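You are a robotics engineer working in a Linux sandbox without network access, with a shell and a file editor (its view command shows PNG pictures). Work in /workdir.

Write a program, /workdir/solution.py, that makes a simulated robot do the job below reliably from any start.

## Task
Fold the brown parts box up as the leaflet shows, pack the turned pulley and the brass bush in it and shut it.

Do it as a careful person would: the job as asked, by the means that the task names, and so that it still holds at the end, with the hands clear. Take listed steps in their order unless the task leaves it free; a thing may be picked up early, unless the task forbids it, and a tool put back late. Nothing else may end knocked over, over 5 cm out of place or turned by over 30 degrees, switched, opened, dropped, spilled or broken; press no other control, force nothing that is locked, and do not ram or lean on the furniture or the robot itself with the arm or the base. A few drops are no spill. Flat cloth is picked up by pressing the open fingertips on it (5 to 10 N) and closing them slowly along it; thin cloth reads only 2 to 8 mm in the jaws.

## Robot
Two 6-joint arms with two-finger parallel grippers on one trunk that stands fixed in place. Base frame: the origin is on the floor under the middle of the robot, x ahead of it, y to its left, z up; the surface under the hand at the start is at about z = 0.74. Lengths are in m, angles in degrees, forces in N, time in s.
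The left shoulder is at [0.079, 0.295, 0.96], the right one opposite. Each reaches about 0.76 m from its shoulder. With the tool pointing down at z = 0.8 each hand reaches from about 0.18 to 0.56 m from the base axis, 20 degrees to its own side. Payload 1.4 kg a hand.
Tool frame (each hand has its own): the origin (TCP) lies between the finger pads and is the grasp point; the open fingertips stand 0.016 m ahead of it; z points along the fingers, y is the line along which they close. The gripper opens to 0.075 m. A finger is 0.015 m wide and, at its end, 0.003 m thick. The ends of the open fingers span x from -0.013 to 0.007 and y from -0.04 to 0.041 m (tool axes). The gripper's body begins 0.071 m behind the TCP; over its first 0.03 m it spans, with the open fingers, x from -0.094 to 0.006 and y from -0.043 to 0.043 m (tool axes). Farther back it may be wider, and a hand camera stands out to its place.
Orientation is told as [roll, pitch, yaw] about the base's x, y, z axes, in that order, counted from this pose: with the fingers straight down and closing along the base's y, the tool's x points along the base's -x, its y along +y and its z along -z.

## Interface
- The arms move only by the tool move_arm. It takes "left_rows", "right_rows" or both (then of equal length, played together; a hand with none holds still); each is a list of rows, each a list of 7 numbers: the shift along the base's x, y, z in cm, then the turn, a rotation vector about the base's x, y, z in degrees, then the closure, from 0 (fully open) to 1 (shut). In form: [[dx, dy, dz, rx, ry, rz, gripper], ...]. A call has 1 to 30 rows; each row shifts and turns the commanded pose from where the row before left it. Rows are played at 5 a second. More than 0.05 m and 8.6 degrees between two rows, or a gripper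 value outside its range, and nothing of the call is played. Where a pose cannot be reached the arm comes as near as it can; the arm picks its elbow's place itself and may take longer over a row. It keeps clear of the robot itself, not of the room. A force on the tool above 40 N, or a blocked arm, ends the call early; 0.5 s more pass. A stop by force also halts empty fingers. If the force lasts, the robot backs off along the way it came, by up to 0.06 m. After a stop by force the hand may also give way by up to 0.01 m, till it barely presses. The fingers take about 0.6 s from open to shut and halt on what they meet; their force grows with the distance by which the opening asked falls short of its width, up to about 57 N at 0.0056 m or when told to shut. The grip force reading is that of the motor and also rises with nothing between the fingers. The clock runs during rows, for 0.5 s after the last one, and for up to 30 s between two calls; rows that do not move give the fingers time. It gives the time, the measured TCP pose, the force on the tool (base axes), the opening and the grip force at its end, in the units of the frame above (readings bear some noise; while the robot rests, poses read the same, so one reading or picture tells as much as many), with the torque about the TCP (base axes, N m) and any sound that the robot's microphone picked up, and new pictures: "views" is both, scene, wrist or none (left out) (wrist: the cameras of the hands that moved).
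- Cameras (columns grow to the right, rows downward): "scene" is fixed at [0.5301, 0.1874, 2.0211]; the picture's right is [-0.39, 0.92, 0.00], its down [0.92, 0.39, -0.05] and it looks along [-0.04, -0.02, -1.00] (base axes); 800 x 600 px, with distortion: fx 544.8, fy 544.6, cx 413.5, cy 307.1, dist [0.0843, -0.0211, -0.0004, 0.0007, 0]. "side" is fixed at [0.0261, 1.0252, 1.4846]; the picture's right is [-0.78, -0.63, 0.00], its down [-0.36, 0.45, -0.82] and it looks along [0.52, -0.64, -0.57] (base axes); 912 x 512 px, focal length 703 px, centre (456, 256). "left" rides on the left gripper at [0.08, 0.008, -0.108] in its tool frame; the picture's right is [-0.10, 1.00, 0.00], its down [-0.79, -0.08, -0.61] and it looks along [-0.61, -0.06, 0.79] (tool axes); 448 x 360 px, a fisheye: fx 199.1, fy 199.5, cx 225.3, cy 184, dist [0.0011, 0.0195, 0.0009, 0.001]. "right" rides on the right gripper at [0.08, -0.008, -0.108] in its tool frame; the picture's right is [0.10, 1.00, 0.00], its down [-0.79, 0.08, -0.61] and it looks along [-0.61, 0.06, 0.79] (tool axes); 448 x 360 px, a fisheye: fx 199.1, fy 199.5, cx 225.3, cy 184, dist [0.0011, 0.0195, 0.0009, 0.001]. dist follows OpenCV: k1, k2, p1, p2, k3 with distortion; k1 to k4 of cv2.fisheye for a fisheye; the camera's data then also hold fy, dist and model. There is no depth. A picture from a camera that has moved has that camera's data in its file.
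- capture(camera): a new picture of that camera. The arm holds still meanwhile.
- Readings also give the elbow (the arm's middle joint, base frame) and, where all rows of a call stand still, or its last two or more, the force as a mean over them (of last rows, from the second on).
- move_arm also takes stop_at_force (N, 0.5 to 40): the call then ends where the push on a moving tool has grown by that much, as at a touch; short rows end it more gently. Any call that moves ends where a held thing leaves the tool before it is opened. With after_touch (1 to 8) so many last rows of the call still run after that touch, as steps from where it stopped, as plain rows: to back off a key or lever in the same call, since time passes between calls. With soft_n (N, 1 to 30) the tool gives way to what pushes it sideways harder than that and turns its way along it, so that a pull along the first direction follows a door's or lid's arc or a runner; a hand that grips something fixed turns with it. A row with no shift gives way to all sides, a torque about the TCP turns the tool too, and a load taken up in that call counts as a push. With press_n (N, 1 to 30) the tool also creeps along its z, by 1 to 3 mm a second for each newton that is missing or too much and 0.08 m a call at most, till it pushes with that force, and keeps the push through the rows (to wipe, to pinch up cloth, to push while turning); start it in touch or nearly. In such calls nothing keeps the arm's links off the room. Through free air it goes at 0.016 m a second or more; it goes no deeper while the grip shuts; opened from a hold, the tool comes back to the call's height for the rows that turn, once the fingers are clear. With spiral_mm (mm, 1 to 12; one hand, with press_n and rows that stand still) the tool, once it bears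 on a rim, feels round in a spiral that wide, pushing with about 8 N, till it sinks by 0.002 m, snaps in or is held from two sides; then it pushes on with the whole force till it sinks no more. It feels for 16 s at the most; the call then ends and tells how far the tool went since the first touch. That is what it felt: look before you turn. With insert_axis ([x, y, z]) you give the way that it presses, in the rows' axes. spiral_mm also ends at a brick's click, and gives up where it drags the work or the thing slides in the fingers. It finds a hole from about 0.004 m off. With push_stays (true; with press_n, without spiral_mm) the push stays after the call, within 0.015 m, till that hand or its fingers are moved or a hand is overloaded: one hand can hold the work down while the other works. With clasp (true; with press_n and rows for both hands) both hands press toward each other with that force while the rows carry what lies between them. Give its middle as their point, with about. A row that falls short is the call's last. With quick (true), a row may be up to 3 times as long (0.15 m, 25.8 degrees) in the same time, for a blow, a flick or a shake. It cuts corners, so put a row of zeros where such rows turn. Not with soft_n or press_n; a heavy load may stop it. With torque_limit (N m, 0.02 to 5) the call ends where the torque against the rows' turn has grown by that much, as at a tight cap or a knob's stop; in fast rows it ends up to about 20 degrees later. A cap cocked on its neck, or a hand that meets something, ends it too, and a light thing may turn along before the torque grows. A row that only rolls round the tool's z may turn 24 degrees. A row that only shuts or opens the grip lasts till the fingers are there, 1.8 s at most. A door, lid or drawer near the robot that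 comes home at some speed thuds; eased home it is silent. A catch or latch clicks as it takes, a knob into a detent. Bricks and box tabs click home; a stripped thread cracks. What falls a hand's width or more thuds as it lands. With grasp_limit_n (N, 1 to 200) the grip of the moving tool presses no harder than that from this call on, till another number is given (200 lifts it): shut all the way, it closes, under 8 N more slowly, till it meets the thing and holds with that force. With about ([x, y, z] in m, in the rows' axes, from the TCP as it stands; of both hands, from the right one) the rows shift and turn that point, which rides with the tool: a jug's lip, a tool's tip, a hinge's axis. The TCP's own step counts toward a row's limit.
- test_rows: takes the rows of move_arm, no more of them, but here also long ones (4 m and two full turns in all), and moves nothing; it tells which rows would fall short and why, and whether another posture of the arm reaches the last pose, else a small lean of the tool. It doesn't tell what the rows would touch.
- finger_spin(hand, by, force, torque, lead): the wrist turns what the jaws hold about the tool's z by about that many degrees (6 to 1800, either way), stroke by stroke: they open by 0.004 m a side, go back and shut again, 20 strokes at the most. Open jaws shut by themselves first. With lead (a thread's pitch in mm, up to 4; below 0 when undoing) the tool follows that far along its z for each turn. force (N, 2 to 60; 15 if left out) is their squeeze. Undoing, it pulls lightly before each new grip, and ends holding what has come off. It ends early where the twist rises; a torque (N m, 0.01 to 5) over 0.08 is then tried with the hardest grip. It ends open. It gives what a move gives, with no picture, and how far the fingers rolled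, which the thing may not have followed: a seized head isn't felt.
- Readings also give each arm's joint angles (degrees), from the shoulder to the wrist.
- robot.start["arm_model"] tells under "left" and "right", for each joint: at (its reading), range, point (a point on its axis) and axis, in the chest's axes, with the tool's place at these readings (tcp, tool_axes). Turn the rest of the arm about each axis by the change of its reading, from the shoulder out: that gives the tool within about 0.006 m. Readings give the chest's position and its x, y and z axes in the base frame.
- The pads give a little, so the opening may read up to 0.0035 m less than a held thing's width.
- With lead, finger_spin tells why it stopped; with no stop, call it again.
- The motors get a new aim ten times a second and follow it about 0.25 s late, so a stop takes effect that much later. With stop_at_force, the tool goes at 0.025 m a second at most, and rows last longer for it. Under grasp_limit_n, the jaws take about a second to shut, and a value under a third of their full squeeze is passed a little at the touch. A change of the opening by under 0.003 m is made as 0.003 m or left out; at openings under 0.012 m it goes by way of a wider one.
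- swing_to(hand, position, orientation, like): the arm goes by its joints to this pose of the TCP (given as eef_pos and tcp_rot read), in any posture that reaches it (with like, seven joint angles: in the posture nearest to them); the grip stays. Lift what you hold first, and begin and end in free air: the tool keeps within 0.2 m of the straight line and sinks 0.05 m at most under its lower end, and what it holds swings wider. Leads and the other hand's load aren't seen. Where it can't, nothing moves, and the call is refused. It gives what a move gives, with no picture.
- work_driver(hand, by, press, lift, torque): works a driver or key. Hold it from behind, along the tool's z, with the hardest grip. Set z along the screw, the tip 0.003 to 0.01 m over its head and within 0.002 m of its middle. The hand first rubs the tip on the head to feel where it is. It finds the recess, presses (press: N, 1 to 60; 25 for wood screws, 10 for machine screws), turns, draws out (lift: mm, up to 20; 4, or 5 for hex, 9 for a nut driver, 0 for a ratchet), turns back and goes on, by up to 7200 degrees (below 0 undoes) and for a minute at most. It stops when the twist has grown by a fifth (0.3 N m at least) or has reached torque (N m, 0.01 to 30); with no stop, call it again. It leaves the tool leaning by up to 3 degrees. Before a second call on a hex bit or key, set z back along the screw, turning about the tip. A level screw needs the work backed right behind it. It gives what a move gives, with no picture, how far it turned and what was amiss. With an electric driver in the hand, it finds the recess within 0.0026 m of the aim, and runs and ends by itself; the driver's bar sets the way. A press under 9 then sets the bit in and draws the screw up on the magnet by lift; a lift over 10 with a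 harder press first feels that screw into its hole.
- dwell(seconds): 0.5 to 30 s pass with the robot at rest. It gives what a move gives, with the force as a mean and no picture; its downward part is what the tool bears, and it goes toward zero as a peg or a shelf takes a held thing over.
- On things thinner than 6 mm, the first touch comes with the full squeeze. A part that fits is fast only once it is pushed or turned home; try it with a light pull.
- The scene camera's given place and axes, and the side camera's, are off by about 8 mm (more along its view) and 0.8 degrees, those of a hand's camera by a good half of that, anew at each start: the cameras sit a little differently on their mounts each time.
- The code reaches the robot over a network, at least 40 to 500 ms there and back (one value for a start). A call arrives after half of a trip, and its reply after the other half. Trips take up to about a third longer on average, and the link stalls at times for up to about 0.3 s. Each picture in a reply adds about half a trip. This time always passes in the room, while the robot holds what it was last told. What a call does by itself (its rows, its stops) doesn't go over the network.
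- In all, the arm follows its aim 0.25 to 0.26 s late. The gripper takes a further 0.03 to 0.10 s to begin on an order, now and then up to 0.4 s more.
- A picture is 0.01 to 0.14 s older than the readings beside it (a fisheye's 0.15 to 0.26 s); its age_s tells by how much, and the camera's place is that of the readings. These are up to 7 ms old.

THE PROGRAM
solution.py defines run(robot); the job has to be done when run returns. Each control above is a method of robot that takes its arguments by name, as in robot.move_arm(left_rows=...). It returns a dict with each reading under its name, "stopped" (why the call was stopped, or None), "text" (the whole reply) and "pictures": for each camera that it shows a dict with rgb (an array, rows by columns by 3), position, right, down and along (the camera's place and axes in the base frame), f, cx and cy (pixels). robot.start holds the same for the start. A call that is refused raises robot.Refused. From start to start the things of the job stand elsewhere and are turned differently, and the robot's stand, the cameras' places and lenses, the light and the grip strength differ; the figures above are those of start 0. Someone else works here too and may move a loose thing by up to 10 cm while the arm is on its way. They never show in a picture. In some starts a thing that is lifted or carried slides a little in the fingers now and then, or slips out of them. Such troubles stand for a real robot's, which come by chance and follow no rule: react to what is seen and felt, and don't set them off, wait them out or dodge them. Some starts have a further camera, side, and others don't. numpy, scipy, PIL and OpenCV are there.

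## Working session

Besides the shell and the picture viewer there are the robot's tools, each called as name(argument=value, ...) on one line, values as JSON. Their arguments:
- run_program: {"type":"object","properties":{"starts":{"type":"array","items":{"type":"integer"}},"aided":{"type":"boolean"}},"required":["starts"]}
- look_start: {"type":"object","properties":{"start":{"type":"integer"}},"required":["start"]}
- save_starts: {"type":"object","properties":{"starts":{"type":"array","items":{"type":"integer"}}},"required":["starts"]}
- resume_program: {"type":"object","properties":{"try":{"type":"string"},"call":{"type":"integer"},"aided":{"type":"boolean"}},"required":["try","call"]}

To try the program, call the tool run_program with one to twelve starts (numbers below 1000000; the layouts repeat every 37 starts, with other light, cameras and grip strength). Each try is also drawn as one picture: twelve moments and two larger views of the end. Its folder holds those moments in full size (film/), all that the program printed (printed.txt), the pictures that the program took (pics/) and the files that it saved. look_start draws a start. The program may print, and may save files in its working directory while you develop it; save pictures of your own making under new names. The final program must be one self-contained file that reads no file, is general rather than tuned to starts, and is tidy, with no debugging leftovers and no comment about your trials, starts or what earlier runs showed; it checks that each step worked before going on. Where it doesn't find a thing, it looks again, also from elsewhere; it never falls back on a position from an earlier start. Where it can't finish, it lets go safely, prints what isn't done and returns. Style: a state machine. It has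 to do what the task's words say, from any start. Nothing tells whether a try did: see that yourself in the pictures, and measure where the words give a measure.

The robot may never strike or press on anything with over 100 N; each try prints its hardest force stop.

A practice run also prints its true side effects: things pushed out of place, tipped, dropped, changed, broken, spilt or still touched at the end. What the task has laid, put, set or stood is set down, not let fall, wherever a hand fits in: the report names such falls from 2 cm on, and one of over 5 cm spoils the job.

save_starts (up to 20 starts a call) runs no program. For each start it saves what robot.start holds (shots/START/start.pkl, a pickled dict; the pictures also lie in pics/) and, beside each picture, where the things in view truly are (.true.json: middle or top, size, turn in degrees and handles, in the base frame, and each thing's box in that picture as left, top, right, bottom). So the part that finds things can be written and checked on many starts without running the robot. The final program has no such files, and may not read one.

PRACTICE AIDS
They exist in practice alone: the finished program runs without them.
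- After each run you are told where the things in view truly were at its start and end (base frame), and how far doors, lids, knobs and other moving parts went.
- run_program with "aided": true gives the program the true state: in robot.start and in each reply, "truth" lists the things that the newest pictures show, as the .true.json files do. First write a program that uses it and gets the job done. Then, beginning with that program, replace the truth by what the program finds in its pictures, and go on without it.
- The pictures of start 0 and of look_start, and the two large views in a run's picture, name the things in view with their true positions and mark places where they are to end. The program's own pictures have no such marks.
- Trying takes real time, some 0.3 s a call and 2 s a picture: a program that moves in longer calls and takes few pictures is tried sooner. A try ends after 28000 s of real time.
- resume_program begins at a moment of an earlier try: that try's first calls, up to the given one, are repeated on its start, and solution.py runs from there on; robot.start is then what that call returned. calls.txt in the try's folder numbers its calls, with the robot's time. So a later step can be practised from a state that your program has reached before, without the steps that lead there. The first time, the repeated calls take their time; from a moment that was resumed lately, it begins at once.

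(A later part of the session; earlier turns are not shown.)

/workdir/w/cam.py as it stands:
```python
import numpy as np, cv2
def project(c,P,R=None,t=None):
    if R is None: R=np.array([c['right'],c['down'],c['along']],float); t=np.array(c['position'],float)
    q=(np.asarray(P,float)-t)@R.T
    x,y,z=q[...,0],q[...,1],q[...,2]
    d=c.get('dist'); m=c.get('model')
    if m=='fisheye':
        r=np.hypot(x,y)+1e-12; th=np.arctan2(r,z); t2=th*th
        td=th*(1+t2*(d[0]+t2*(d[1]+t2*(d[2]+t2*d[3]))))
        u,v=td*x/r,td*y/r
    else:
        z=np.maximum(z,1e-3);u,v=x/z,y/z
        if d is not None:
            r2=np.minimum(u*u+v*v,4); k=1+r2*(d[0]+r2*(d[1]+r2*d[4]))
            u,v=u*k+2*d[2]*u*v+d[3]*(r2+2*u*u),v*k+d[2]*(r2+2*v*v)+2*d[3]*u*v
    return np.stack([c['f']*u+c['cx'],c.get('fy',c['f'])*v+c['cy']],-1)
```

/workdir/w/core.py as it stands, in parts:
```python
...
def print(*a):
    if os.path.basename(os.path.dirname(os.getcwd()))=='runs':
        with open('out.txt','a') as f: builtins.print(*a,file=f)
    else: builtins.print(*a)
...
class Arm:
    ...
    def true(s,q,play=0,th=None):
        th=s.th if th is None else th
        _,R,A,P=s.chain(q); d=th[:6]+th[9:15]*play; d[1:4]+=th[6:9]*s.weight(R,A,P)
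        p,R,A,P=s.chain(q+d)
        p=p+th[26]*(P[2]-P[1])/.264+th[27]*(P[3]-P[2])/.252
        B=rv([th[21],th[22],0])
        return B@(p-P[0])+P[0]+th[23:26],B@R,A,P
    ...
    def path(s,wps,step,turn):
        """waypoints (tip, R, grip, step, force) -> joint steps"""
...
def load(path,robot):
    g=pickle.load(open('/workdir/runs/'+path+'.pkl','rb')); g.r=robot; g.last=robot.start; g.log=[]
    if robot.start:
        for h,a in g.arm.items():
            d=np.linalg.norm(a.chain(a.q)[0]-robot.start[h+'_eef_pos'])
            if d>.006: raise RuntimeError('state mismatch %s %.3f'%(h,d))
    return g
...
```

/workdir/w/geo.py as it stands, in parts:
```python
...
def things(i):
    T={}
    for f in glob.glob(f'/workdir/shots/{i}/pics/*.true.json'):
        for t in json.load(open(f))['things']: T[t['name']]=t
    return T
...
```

```bash
cd /workdir; w/oo | cut -c1-160 | grep -v '\^\^' | sed 's/lbe:[89]., //; s/rbe:[89]., //'; ls runs/057_start10/pics
```

```text
== runs/057_start10
 [0.354, -0.073] -3.0 0 {bw:88, llw:91, l:70, lf:112, rlw:99, }
 r t 997.5 tip [ -3.6 -23.2 77. ] err [-3.6 5.5 2.5] felt [ 0.3 1.3 -0.6] op 40.0
 [0.354, -0.073] -3.0 0 {bw:88, llw:91, l:72, lf:111, rlw:99, }
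 r t 998.5 tip [ -2.6 -23.4 77.1] err [-2.6 6. 3.6] felt [ 0.4 0.5 -2.1] op 40.3
 [0.354, -0.073] -3.0 0 {bw:88, llw:91, l:72, lf:110, rlw:99, }
 r t 1000.1 tip [ -1.7 -29.5 72.1] err [-1.7 2.6 -0.5] felt [ 0.5 -0.2 -1.6] op 41.2
 [0.354, -0.073] -3.0 0 {bw:90, llw:91, l:76, lf:100, rlw:99, }
 r t 1001.2 tip [ -0.3 -33.5 71.5] err [-0.3 1.6 -0.1] felt [ 0.2 -0.7 -2. ] op 46.2
 [0.355, -0.076] -3.0 0 {bw:88, llw:91, l:80, lf:96, rlw:99, }
 r t 1002.2 tip [ -0.2 -36.1 71.3] err [-0.2 3.1 0.4] felt [ 0.3 -0.8 -2.1] op 52.4
 [0.356, -0.075] -3.0 0 {bw:87, llw:91, l:82, lf:95, rlw:99, }
SAVED tucked 1002.2
 r t 1004.4 tip [ 0.2 -39.7 55.7] err [ 0.2 1.8 -4.8] felt [ 0.1 -0.6 -7.7] op 52.1
 [0.356, -0.076] -3.0 0 {bw:88, llw:91, l:95, lf:84, rlw:99, }
 [0.356, -0.076] -3.0 0 {bw:88, llw:91, l:95, lf:84, rlw:99, }
 [0.356, -0.076] -3.0 0 {bw:88, llw:91, l:95, lf:84, rlw:99, }
 [0.356, -0.076] -3.0 0 {bw:88, llw:91, l:95, lf:84, rlw:99, }
SAVED shut 1037.6
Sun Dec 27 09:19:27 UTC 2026
tucked:call 395 1002.2 s move_arm
shut:call 401 1037.6 s dwell
465_right.json
465_right.png
471_right.json
471_right.png
479_right.json
479_right.png
```

```bash
cd /workdir
python -c "
import cv2,numpy as np
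cv2.imwrite('w/m.png',np.hstack([cv2.imread('runs/057_start10/pics/%d_right.png'%i) for i in (465,471,479)]))"
```

```text
(no output)
```

View /workdir/w/m.png

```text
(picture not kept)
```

```bash
cd /workdir; cat w/fit.py; cat w/geo.py; python -c "
import json
for i in range(0,37,3):
    d=json.load(open('shots/%d/pics/000_scene.true.json'%i))
    print(i,[(t['name'],t['size']) for t in d['things'] if 'size' in t and 'inside' not in t['name']])"
```

```text
import numpy as np,cv2
from scipy.ndimage import map_coordinates
from lib import *
HALF=[(0,-183.6),(33,-183.6),(35,-187),(66,-187),(68,-183.6),(86,-183.6),(89,-120),(93,-118.8),(137.7,-118.8),(147.7,-99.7),(147.7,-59),(149.7,-58),(149.7,58),(147.7,59),(147.7,99.2),(137.5,118.3),(94.7,118.3),None,(87,125.2),(97.4,128.1),(108.8,135.7),(121,151.3),(131.1,169.4),(136.8,183.5),(136.8,207),(87,226.2),(87,232.5),(82,232.5),(70.5,282.5),(0,282.5)]
CREASE=[((91.5,-55),(91.5,55)),((0,61.5),(88,61.5)),((0,-61.5),(28,-61.5)),((0,119.6),(84,119.6)),((0,232.5),(78,232.5)),((87,130),(87,225)),((97,58.3),(146,58.3)),((97,-58.3),(146,-58.3))]
SLIT=[((93.9,63),(93.9,116)),((93.9,-63),(93.9,-116)),((35,-55.4),(66,-55.4))]
def samples(step=5):
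    out=[]
    segs=[(a,b,0) for a,b in zip(HALF,HALF[1:]) if a and b]+[(a,b,1) for a,b in CREASE]+[(a,b,2) for a,b in SLIT]
    for k,(a,b,kind) in enumerate(segs):
        a,b=np.array(a,float),np.array(b,float); L=np.linalg.norm(b-a)
        if L<8: continue
        d=(b-a)/L; n=np.array([d[1],-d[0]]); m=max(1,int((L-4)/step))
        for t in (np.arange(m)+0.5)/m:
            p=a+d*(2+t*(L-4))
            for sx in (1,-1): out.append([p[0]*sx/1e3,p[1]/1e3,0.003,n[0]*sx,n[1],0,kind,k,t])
    return np.array(out),segs
S,SEGS=samples()
def measure(c,img,R,t,rng,S=S):
    P,N,kind=S[:,:3],S[:,3:6],S[:,6]
    uv=project(c,P,R,t); T=np.cross(N,[0,0,1]); tv=project(c,P+T*1e-3,R,t)-uv; tv/=np.linalg.norm(tv,axis=1)[:,None]+1e-9
    nv=np.stack([tv[:,1],-tv[:,0]],1); dn=((project(c,P+N*1e-3,R,t)-uv)*nv).sum(1); nv*=np.sign(dn)[:,None]
    o=np.arange(-rng-4,rng+4.01,0.5)
    q=uv[:,None,None]+o[None,:,None,None]*nv[:,None,None]+np.array([-1.5,0,1.5])[None,None,:,None]*tv[:,None,None]
    q=q.astype(np.float32).reshape(len(P),-1,2)
    prof=cv2.remap(img,q[...,0].copy(),q[...,1].copy(),cv2.INTER_LINEAR).reshape(len(P),len(o),3,3).mean(2)
    I=prof.sum(2)/3; ch=(prof[...,0]-prof[...,2])/(prof.sum(2)+10); rb=prof[...,0]-prof[...,2]
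    c0=slice(8,len(o)-8); sh=lambda a,k:a[:,8+k:len(o)-8+k]
    inb=np.minimum(sh(ch,-4),sh(ch,-7))>0.11
    e=(sh(rb,-2)-sh(rb,2))/(sh(I,-5)+5)*inb*(sh(I,5)>0.45*sh(I,-5))
    both=(np.minimum(sh(ch,-8),sh(ch,8))>0.11)
    w=np.clip(np.abs(dn)*3.5*2,3,8).astype(int)
    rid=np.zeros_like(e)
    for k in np.unique(w):
        m=w==k; rid[m]=((np.minimum(sh(I,-k),sh(I,k))-(sh(I,-1)+sh(I,0)+sh(I,1))/3)/(sh(I,k)+5))[m]
    sc=np.where(kind[:,None]==0,e/0.15,np.where(kind[:,None]==1,rid*both/0.03*(rid<0.2),rid*both/0.12))
    j=np.argmax(sc,1); i=np.arange(len(P)); best=sc[i,j]
    ok=(best>1)&(j>0)&(j<sc.shape[1]-1)&(uv[:,0]>5)&(uv[:,1]>5)&(uv[:,0]<img.shape[1]-5)&(uv[:,1]<img.shape[0]-5)&(np.abs(dn)>0.15)
    j=np.clip(j,1,sc.shape[1]-2); a,b=sc[i,j-1],sc[i,j+1]
    d=o[c0][j]+0.25*(a-b)/np.minimum(a+b-2*best,-1e-6)
    return ok,uv+nv*d[:,None],nv,np.abs(dn)
def fit(c,R,t,rngs=(24,24,16,12,8,5,3,3)):
    img=c['rgb'].astype(np.float32)
    for rng in rngs:
        ok,m,nv,dn=measure(c,img,R,t,rng,S if rng<10 else S[S[:,6]!=1]); P=(S if rng<10 else S[S[:,6]!=1])[ok,:3]; m=m[ok]; nv=nv[ok]
        for it in range(6):
            f=lambda x:((project(c,P,R@rv(x[3:]).T,t+x[:3])-m)*nv).sum(1)
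            r=f(np.zeros(6)); J=np.stack([(f(np.eye(6)[k]*1e-5)-r)/1e-5 for k in range(6)],1)
            s=max(0.5,1.5*np.median(np.abs(r))); w=1/(1+(r/s)**2)
            H=J.T@(J*w[:,None])+np.diag([1e4]*3+[1e2]*3); x=-np.linalg.solve(H,J.T@(w*r)); R=R@rv(x[3:]).T; t=t+x[:3]
    return R,t,dict(ok=ok,r=r,dn=dn[ok],m=m,cov=np.linalg.inv(H)*s*s)
def camR(c): u,_,v=np.linalg.svd(np.array([c['right'],c['down'],c['along']],float)); return u@v
def draw(c,R,t,info=None,z=2):
    im=cv2.resize(c['rgb'][...,::-1].copy(),None,fx=z,fy=z,interpolation=cv2.INTER_CUBIC)
    for p in project(c,S[:,:3],R,t): cv2.circle(im,tuple(((p+.5)*z).astype(int)),1,(0,0,255),-1)
    if info:
        for p in info['m']: cv2.circle(im,tuple(((p+.5)*z).astype(int)),1,(0,255,0),-1)
    return im
import json,glob,numpy as np,collections
acc=collections.defaultdict(list)
def things(i):
    T={}
    for f in glob.glob(f'/workdir/shots/{i}/pics/*.true.json'):
        for t in json.load(open(f))['things']: T[t['name']]=t
    return T
def frame(T):
    b=T['brown parts box']; c=np.array(b['centre'][:2]); y=np.radians(b['yaw'])
    ns=[n for n in ('lid','inner wall','back wall','wall top','front wall','tuck flap') if 'brown parts box '+n in T]
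    P=np.array([T['brown parts box '+n]['centre'][:2] for n in ns]+[c])
    u,s,v=np.linalg.svd(P-P.mean(0)); Y=v[0]
    if Y@np.array([-np.sin(y),np.cos(y)])<0: Y=-Y
    return c,np.array([[Y[1],-Y[0]],Y])
if __name__=='__main__':
  for i in range(37):
    T=things(i); c,R=frame(T)
    for n,t in T.items():
        if n.startswith('brown'):
            for k in ('centre','pivot','top'):
                if k in t: acc[n,k].append(np.r_[R@(np.array(t[k][:2])-c),t[k][2]])
            if 'handles' in t: acc[n,'h'].append(np.r_[R@(np.array(t['handles'][0][:2])-c),0])
            if 'axis' in t: acc[n,'ax'].append(np.r_[R@(np.array(t['axis'][:2])),0]/1000)
  for k,v in acc.items(): print(k[0][16:],k[1],len(v),np.round(np.mean(v,0)*1000,1))
  names=set()
  for i in range(40): names|=set(things(i))
  print([n for n in names if not n.startswith('brown')])
  import pickle
  for i in range(37):
    s=pickle.load(open(f'/workdir/shots/{i}/start.pkl','rb')); T=things(i); l=T.get('leaflet')
    p=s['pictures']['scene']
    print(i,p['position'],round(p['f']),p['rgb'].shape[:2],l and (l['centre'][:2],l['yaw']), s['chest position'])
0 [('brown parts box', [0.183, 0.123, 0.003]), ('turned pulley', [0.056, 0.056, 0.017]), ('brass bush', [0.048, 0.048, 0.018])]
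3 [('brown parts box', [0.183, 0.123, 0.003]), ('turned pulley', [0.056, 0.056, 0.017]), ('brass bush', [0.048, 0.048, 0.018])]
6 [('brown parts box', [0.183, 0.123, 0.003]), ('turned pulley', [0.056, 0.056, 0.017]), ('brass bush', [0.048, 0.048, 0.018])]
9 [('brown parts box', [0.183, 0.123, 0.003]), ('turned pulley', [0.056, 0.056, 0.017]), ('brass bush', [0.048, 0.048, 0.018])]
12 [('brown parts box', [0.183, 0.123, 0.003]), ('turned pulley', [0.056, 0.056, 0.017]), ('brass bush', [0.048, 0.048, 0.018])]
15 [('brown parts box', [0.183, 0.123, 0.003]), ('turned pulley', [0.056, 0.056, 0.017]), ('brass bush', [0.048, 0.048, 0.018])]
18 [('brown parts box', [0.183, 0.123, 0.003]), ('turned pulley', [0.056, 0.056, 0.017]), ('brass bush', [0.048, 0.048, 0.018])]
21 [('brown parts box', [0.183, 0.123, 0.003]), ('turned pulley', [0.056, 0.056, 0.017]), ('brass bush', [0.048, 0.048, 0.018])]
24 [('brown parts box', [0.183, 0.123, 0.003]), ('turned pulley', [0.056, 0.056, 0.017]), ('brass bush', [0.048, 0.048, 0.018])]
27 [('brown parts box', [0.183, 0.123, 0.003]), ('turned pulley', [0.056, 0.056, 0.017]), ('brass bush', [0.048, 0.048, 0.018])]
30 [('brown parts box', [0.183, 0.123, 0.003]), ('turned pulley', [0.056, 0.056, 0.017]), ('brass bush', [0.048, 0.048, 0.018])]
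33 [('brown parts box', [0.183, 0.123, 0.003]), ('turned pulley', [0.056, 0.056, 0.017]), ('brass bush', [0.048, 0.048, 0.018])]
36 [('brown parts box', [0.183, 0.123, 0.003]), ('turned pulley', [0.056, 0.056, 0.017]), ('brass bush', [0.048, 0.048, 0.018])]
```

View /workdir/w/top0.png

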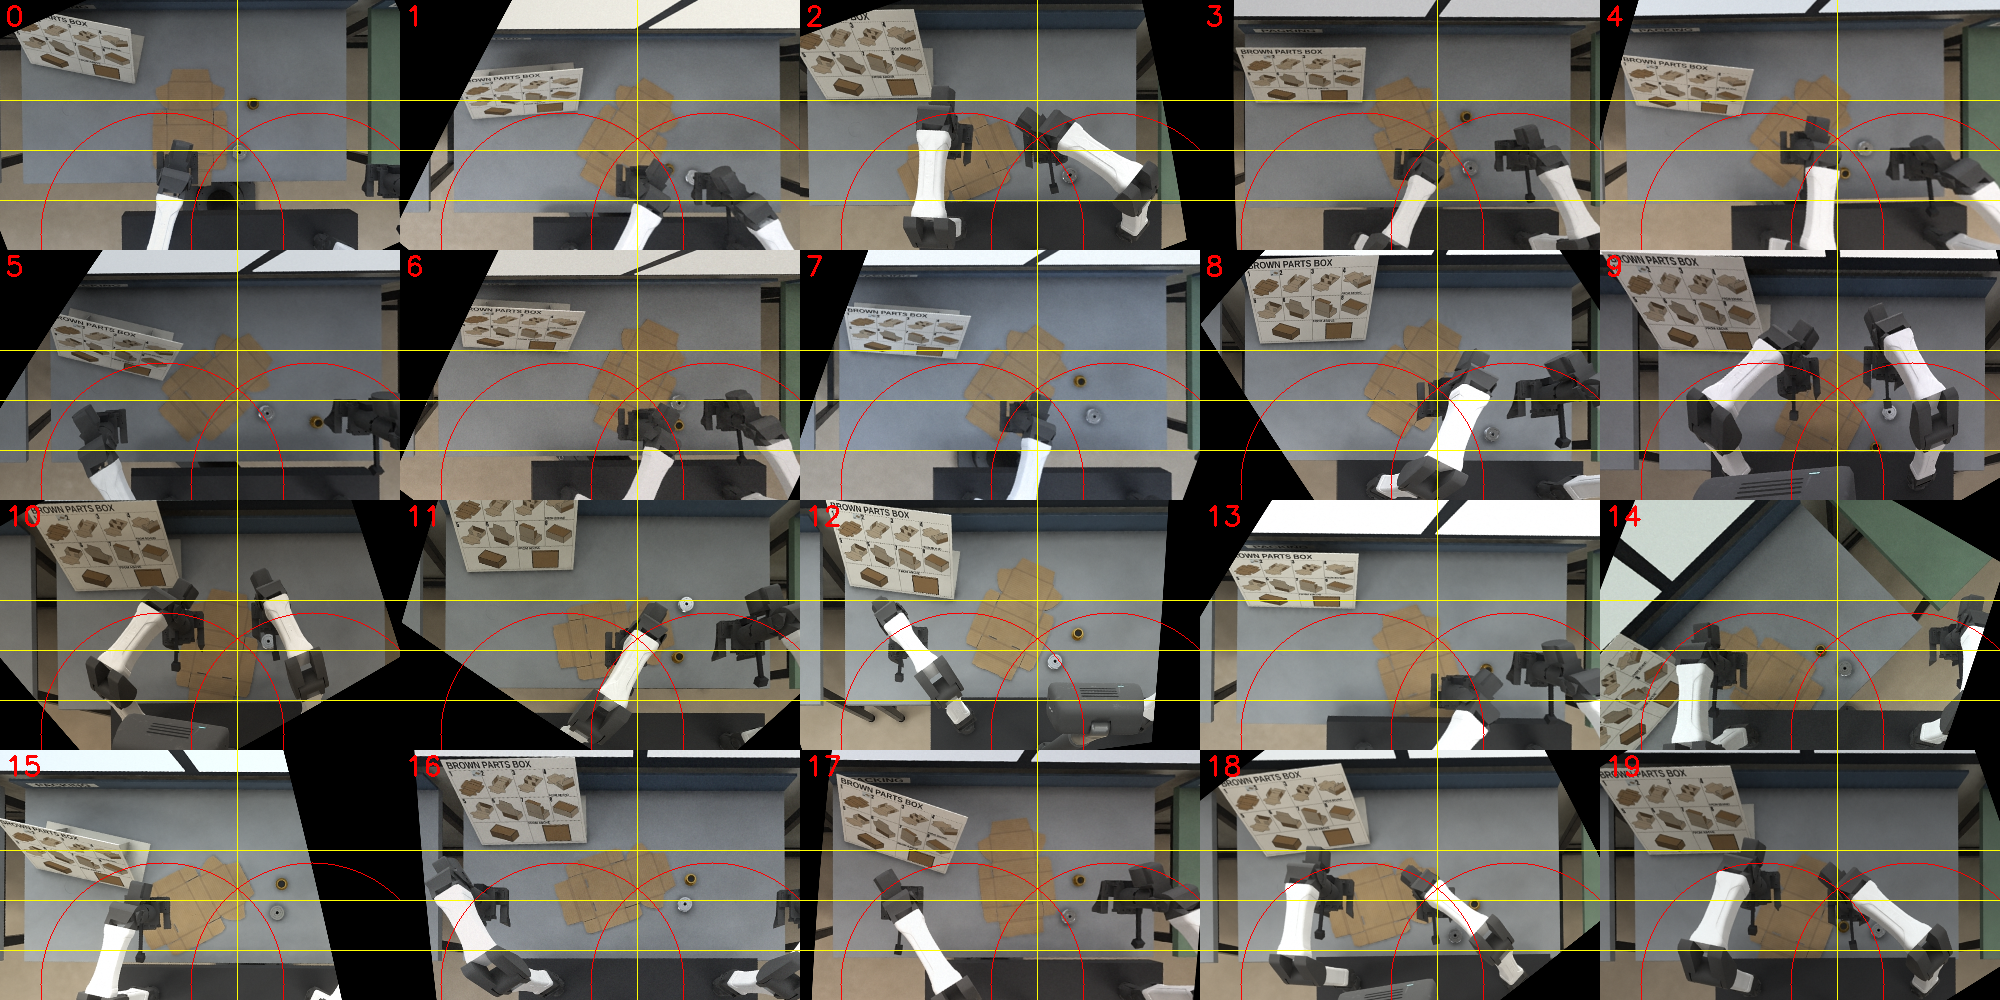

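```bash
cd /workdir; cat w/top.py; python - <<'EOF'
import sys,pickle,numpy as np
sys.path.insert(0,'w')
from geo import things
np.set_printoptions(precision=4,suppress=True,linewidth=200)
s=pickle.load(open('shots/10/start.pkl','rb'))
print([k for k in s])
for h in('left','right'):
    m=s['arm_model'][h]
    for k in m: print(h,k,np.array(m[k]).tolist())
print({k:(v if k!='rgb' else v.shape) for k,v in s['pictures']['left'].items()})
for i in range(37):
    s=pickle.load(open(f'shots/{i}/start.pkl','rb')); T=things(i); b=T['brown parts box']; l=T.get('leaflet'); p=s['pictures']['scene']
    print(i,'box',b['centre'],int(b['yaw']),'P',T.get('turned pulley',{}).get('centre',[0])[:2],'B',T.get('brass bush',{}).get('centre',[0])[:2],'L',l and (l['centre'][:2],int(l['yaw'])),'cam',np.round(p['position'],2),int(p['f']),'side' in s['pictures'])
EOF
```

```text
import pickle,numpy as np,cv2,sys
sys.path.insert(0,'w')
from cam import project
res=0.004
xs=np.arange(1.0,-0.0,-res); ys=np.arange(0.95,-0.65,-res)
X,Y=np.meshgrid(xs,ys,indexing='ij'); P=np.stack([X,Y,X*0+0.74],-1)
ims=[]
for i in range(37):
    s=pickle.load(open(f'shots/{i}/start.pkl','rb')); c=s['pictures']['scene']
    uv=project(c,P).astype(np.float32)
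    im=cv2.remap(c['rgb'][...,::-1].copy(),uv[...,0],uv[...,1],cv2.INTER_LINEAR)
    px=lambda x,y:(int((0.95-y)/res),int((1.0-x)/res))
    for x in (0.2,0.4,0.6): cv2.line(im,px(x,1),px(x,-1),(0,255,255),1)
    cv2.line(im,px(0,0),px(1,0),(0,255,255),1)
    for y in (.3,-.3): cv2.circle(im,px(0.06,y),int(0.49/res),(0,0,255),1)
    cv2.putText(im,str(i),(5,25),0,0.9,(0,0,255),2); ims.append(im)
ims+=[ims[0]*0]*3
for k in range(2): cv2.imwrite(f'w/top{k}.png',np.vstack([np.hstack(ims[k*20+r*5:k*20+r*5+5]) for r in range(4)]))
['stopped', 'text', 'time', 'left_eef_pos', 'left_tcp_rot', 'left_contact_force', 'left_wrist_torque', 'left_opening', 'left_finger_force', 'left_joint angles', 'left_elbow', 'right_eef_pos', 'right_tcp_rot', 'right_contact_force', 'right_wrist_torque', 'right_opening', 'right_finger_force', 'right_joint angles', 'right_elbow', 'chest position', 'chest axes', 'pictures', 'arm_model']
left at [32.34, 18.33, 0.0, 81.81, 79.45, 90.37, 32.07]
left range [[-148.0, 173.0], [-88.0, 118.0], [0.0, 0.0], [2.0, 175.0], [-88.0, 88.0], [2.0, 178.0], [-118.0, 118.0]]
left point [[0.06, 0.3, -0.0409], [0.0769, 0.2893, 0.0], [0.0769, 0.2893, 0.0], [0.147, 0.2449, 0.2506], [0.3597, 0.1102, 0.2665], [0.3936, 0.0888, 0.1928], [0.3605, 0.11, 0.1572]]
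left axis [[0.0, 0.0, -1.0], [0.5349, 0.8449, 0.0], [0.0, 0.0, 0.0], [0.5349, 0.8449, 0.0], [0.5349, 0.8449, 0.0], [0.8449, -0.5349, 0.0071], [-0.0094, -0.0016, 1.0]]
left slides [False, False, False, False, False, False, False]
left tcp [0.3178, 0.1104, 0.0258]
left tool_axes [[-0.9999, 0.0047, -0.0094], [0.0046, 1.0, 0.0017], [0.0094, 0.0016, -1.0]]
right at [21.92, 21.89, 0.0, 84.61, 73.12, 89.24, 21.48]
right range [[-148.0, 173.0], [-88.0, 118.0], [0.0, 0.0], [2.0, 175.0], [-88.0, 88.0], [2.0, 178.0], [-118.0, 118.0]]
right point [[0.06, -0.3, -0.0409], [0.0785, -0.2925, 0.0], [0.0785, -0.2925, 0.0], [0.1699, -0.2558, 0.245], [0.4036, -0.1617, 0.2329], [0.4407, -0.1468, 0.1591], [0.4041, -0.161, 0.1236]]
right axis [[0.0, 0.0, 1.0], [-0.3734, 0.9277, 0.0], [0.0, 0.0, 0.0], [-0.3734, 0.9277, 0.0], [-0.3734, 0.9277, 0.0], [-0.9277, -0.3734, -0.0066], [0.0011, 0.0147, -0.9999]]
right slides [False, False, False, False, False, False, False]
right tcp [0.3602, -0.1594, -0.0075]
right tool_axes [[-1.0, -0.0078, -0.0013], [-0.0078, 0.9999, 0.0147], [0.0011, 0.0147, -0.9999]]
{'position': array([0.2365, 0.1183, 1.093 ]), 'right': array([0.1028, 0.9947, 0.0038]), 'down': array([ 0.7804, -0.0831,  0.6198]), 'along': array([ 0.6168, -0.0607, -0.7847]), 'f': 199.1, 'cx': 225.3, 'cy': 184.0, 'fy': 199.5, 'dist': array([0.0011, 0.0195, 0.0009, 0.001 ]), 'model': 'fisheye', 'age_s': 0.208, 'rgb': (360, 448, 3)}
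0 box [0.43, 0.181, 0.741] -91 P [0.38, -0.016] B [0.573, -0.073] L None cam [0.53 0.19 2.02] 544 True
1 box [0.419, 0.079, 0.741] -121 P [0.302, -0.2] B [0.331, -0.103] L None cam [0.65 0.43 2.18] 629 True
2 box [0.345, 0.261, 0.741] 23 P [0.274, -0.133] B [0.373, 0.022] L None cam [0.1  0.16 1.88] 555 True
3 box [0.392, 0.066, 0.741] -69 P [0.317, -0.143] B [0.52, -0.128] L None cam [0.45 0.35 2.18] 548 True
4 box [0.409, 0.167, 0.741] -130 P [0.367, -0.119] B [0.269, -0.033] L None cam [0.54 0.48 1.84] 407 True
5 box [0.424, 0.133, 0.741] -138 P [0.353, -0.094] B [0.314, -0.29] L ([0.626, 0.488], -104) cam [0.64 0.42 1.83] 430 True
6 box [0.427, 0.02, 0.741] -116 P [0.374, -0.161] B [0.284, -0.16] L None cam [0.69 0.55 2.18] 655 True
7 box [0.441, 0.125, 0.741] -125 P [0.348, -0.205] B [0.485, -0.154] L None cam [0.64 0.55 2.24] 636 True
8 box [0.451, 0.142, 0.741] -121 P [0.265, -0.18] B [0.368, -0.083] L None cam [0.18 0.5  1.86] 582 True
9 box [0.305, 0.063, 0.741] -118 P [0.337, -0.215] B [0.198, -0.162] L None cam [ 0.01 -0.09  1.83] 479 True
10 box [0.341, 0.069, 0.741] -101 P [0.417, -0.137] B [0.46, -0.23] L None cam [-0.02 -0.19  2.1 ] 811 True
11 box [0.454, 0.127, 0.741] -170 P [0.592, -0.205] B [0.383, -0.175] L None cam [0.18 0.35 1.83] 571 True
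12 box [0.457, 0.135, 0.741] -114 P [0.329, -0.044] B [0.44, -0.135] L None cam [-0.15  0.19  2.24] 811 True
13 box [0.301, 0.071, 0.741] -72 P [0.217, -0.124] B [0.335, -0.186] L None cam [0.5  0.37 1.88] 418 True
14 box [0.275, 0.247, 0.741] -31 P [0.331, -0.037] B [0.403, 0.058] L None cam [ 0.11 -0.03  1.93] 488 True
15 box [0.368, 0.219, 0.741] -152 P [0.362, -0.155] B [0.475, -0.172] L None cam [ 0.41 -0.21  2.28] 746 True
16 box [0.441, 0.134, 0.741] -162 P [0.385, -0.191] B [0.486, -0.216] L None cam [0.12 0.04 1.9 ] 567 True
17 box [0.434, 0.06, 0.741] -83 P [0.326, -0.145] B [0.472, -0.188] L ([0.652, 0.522], -108) cam [0.38 0.45 1.85] 447 True
18 box [0.385, 0.255, 0.741] -164 P [0.253, -0.077] B [0.377, -0.155] L None cam [ 0.03 -0.14  2.13] 694 True
19 box [0.298, 0.168, 0.741] -112 P [0.277, -0.172] B [0.293, -0.033] L None cam [0.12 0.01 1.84] 470 True
20 box [0.438, 0.103, 0.741] -78 P [0.287, -0.131] B [0.555, -0.19] L None cam [0.03 0.11 1.94] 787 True
21 box [0.474, 0.291, 0.741] -133 P [0.282, 0.094] B [0.407, -0.105] L None cam [0.12 0.31 1.94] 542 True
22 box [0.51, 0.127, 0.741] 21 P [0.388, -0.257] B [0.432, -0.122] L None cam [0.53 0.09 1.88] 524 True
23 box [0.489, 0.135, 0.741] -160 P [0.27, -0.162] B [0.367, -0.254] L None cam [ 0.18 -0.18  1.81] 454 True
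24 box [0.299, 0.181, 0.741] -106 P [0.186, -0.029] B [0.392, -0.062] L None cam [ 0.23 -0.18  2.3 ] 811 True
25 box [0.471, 0.198, 0.741] -85 P [0.283, 0.055] B [0.397, -0.066] L None cam [-0.03  0.52  2.22] 788 True
26 box [0.443, 0.202, 0.741] -175 P [0.343, -0.065] B [0.54, -0.121] L None cam [0.58 0.32 2.01] 457 True
27 box [0.274, 0.163, 0.741] -95 P [0.409, -0.234] B [0.38, -0.061] L None cam [-0.01  0.1   1.82] 776 True
28 box [0.474, 0.204, 0.741] 49 P [0.29, -0.09] B [0.258, 0.099] L None cam [-0.1   0.15  2.15] 811 True
29 box [0.38, -0.04, 0.741] -109 P [0.439, -0.313] B [0.318, -0.257] L ([0.524, 0.401], -104) cam [ 0.03 -0.02  1.48] 296 True
30 box [0.464, 0.066, 0.741] 56 P [0.321, -0.117] B [0.229, -0.04] L None cam [ 0.08 -0.04  1.79] 468 True
31 box [0.417, 0.142, 0.741] 76 P [0.574, -0.065] B [0.435, -0.119] L None cam [ 0.4  -0.17  1.97] 685 True
32 box [0.348, 0.081, 0.741] -154 P [0.266, -0.115] B [0.244, -0.22] L None cam [-0.34  1.23  2.01] 811 True
33 box [0.395, 0.28, 0.741] -104 P [0.448, -0.017] B [0.287, 0.011] L None cam [0.54 0.5  1.94] 504 True
34 box [0.468, 0.214, 0.741] 114 P [0.583, -0.033] B [0.368, -0.065] L None cam [-0.06 -0.05  2.26] 811 True
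35 box [0.384, 0.216, 0.741] 42 P [0.222, -0.009] B [0.395, -0.088] L None cam [0.32 0.01 2.  ] 408 True
36 box [0.387, 0.068, 0.741] 68 P [0.42, -0.154] B [0.281, -0.181] L None cam [0.1  0.1  1.87] 626 True
```

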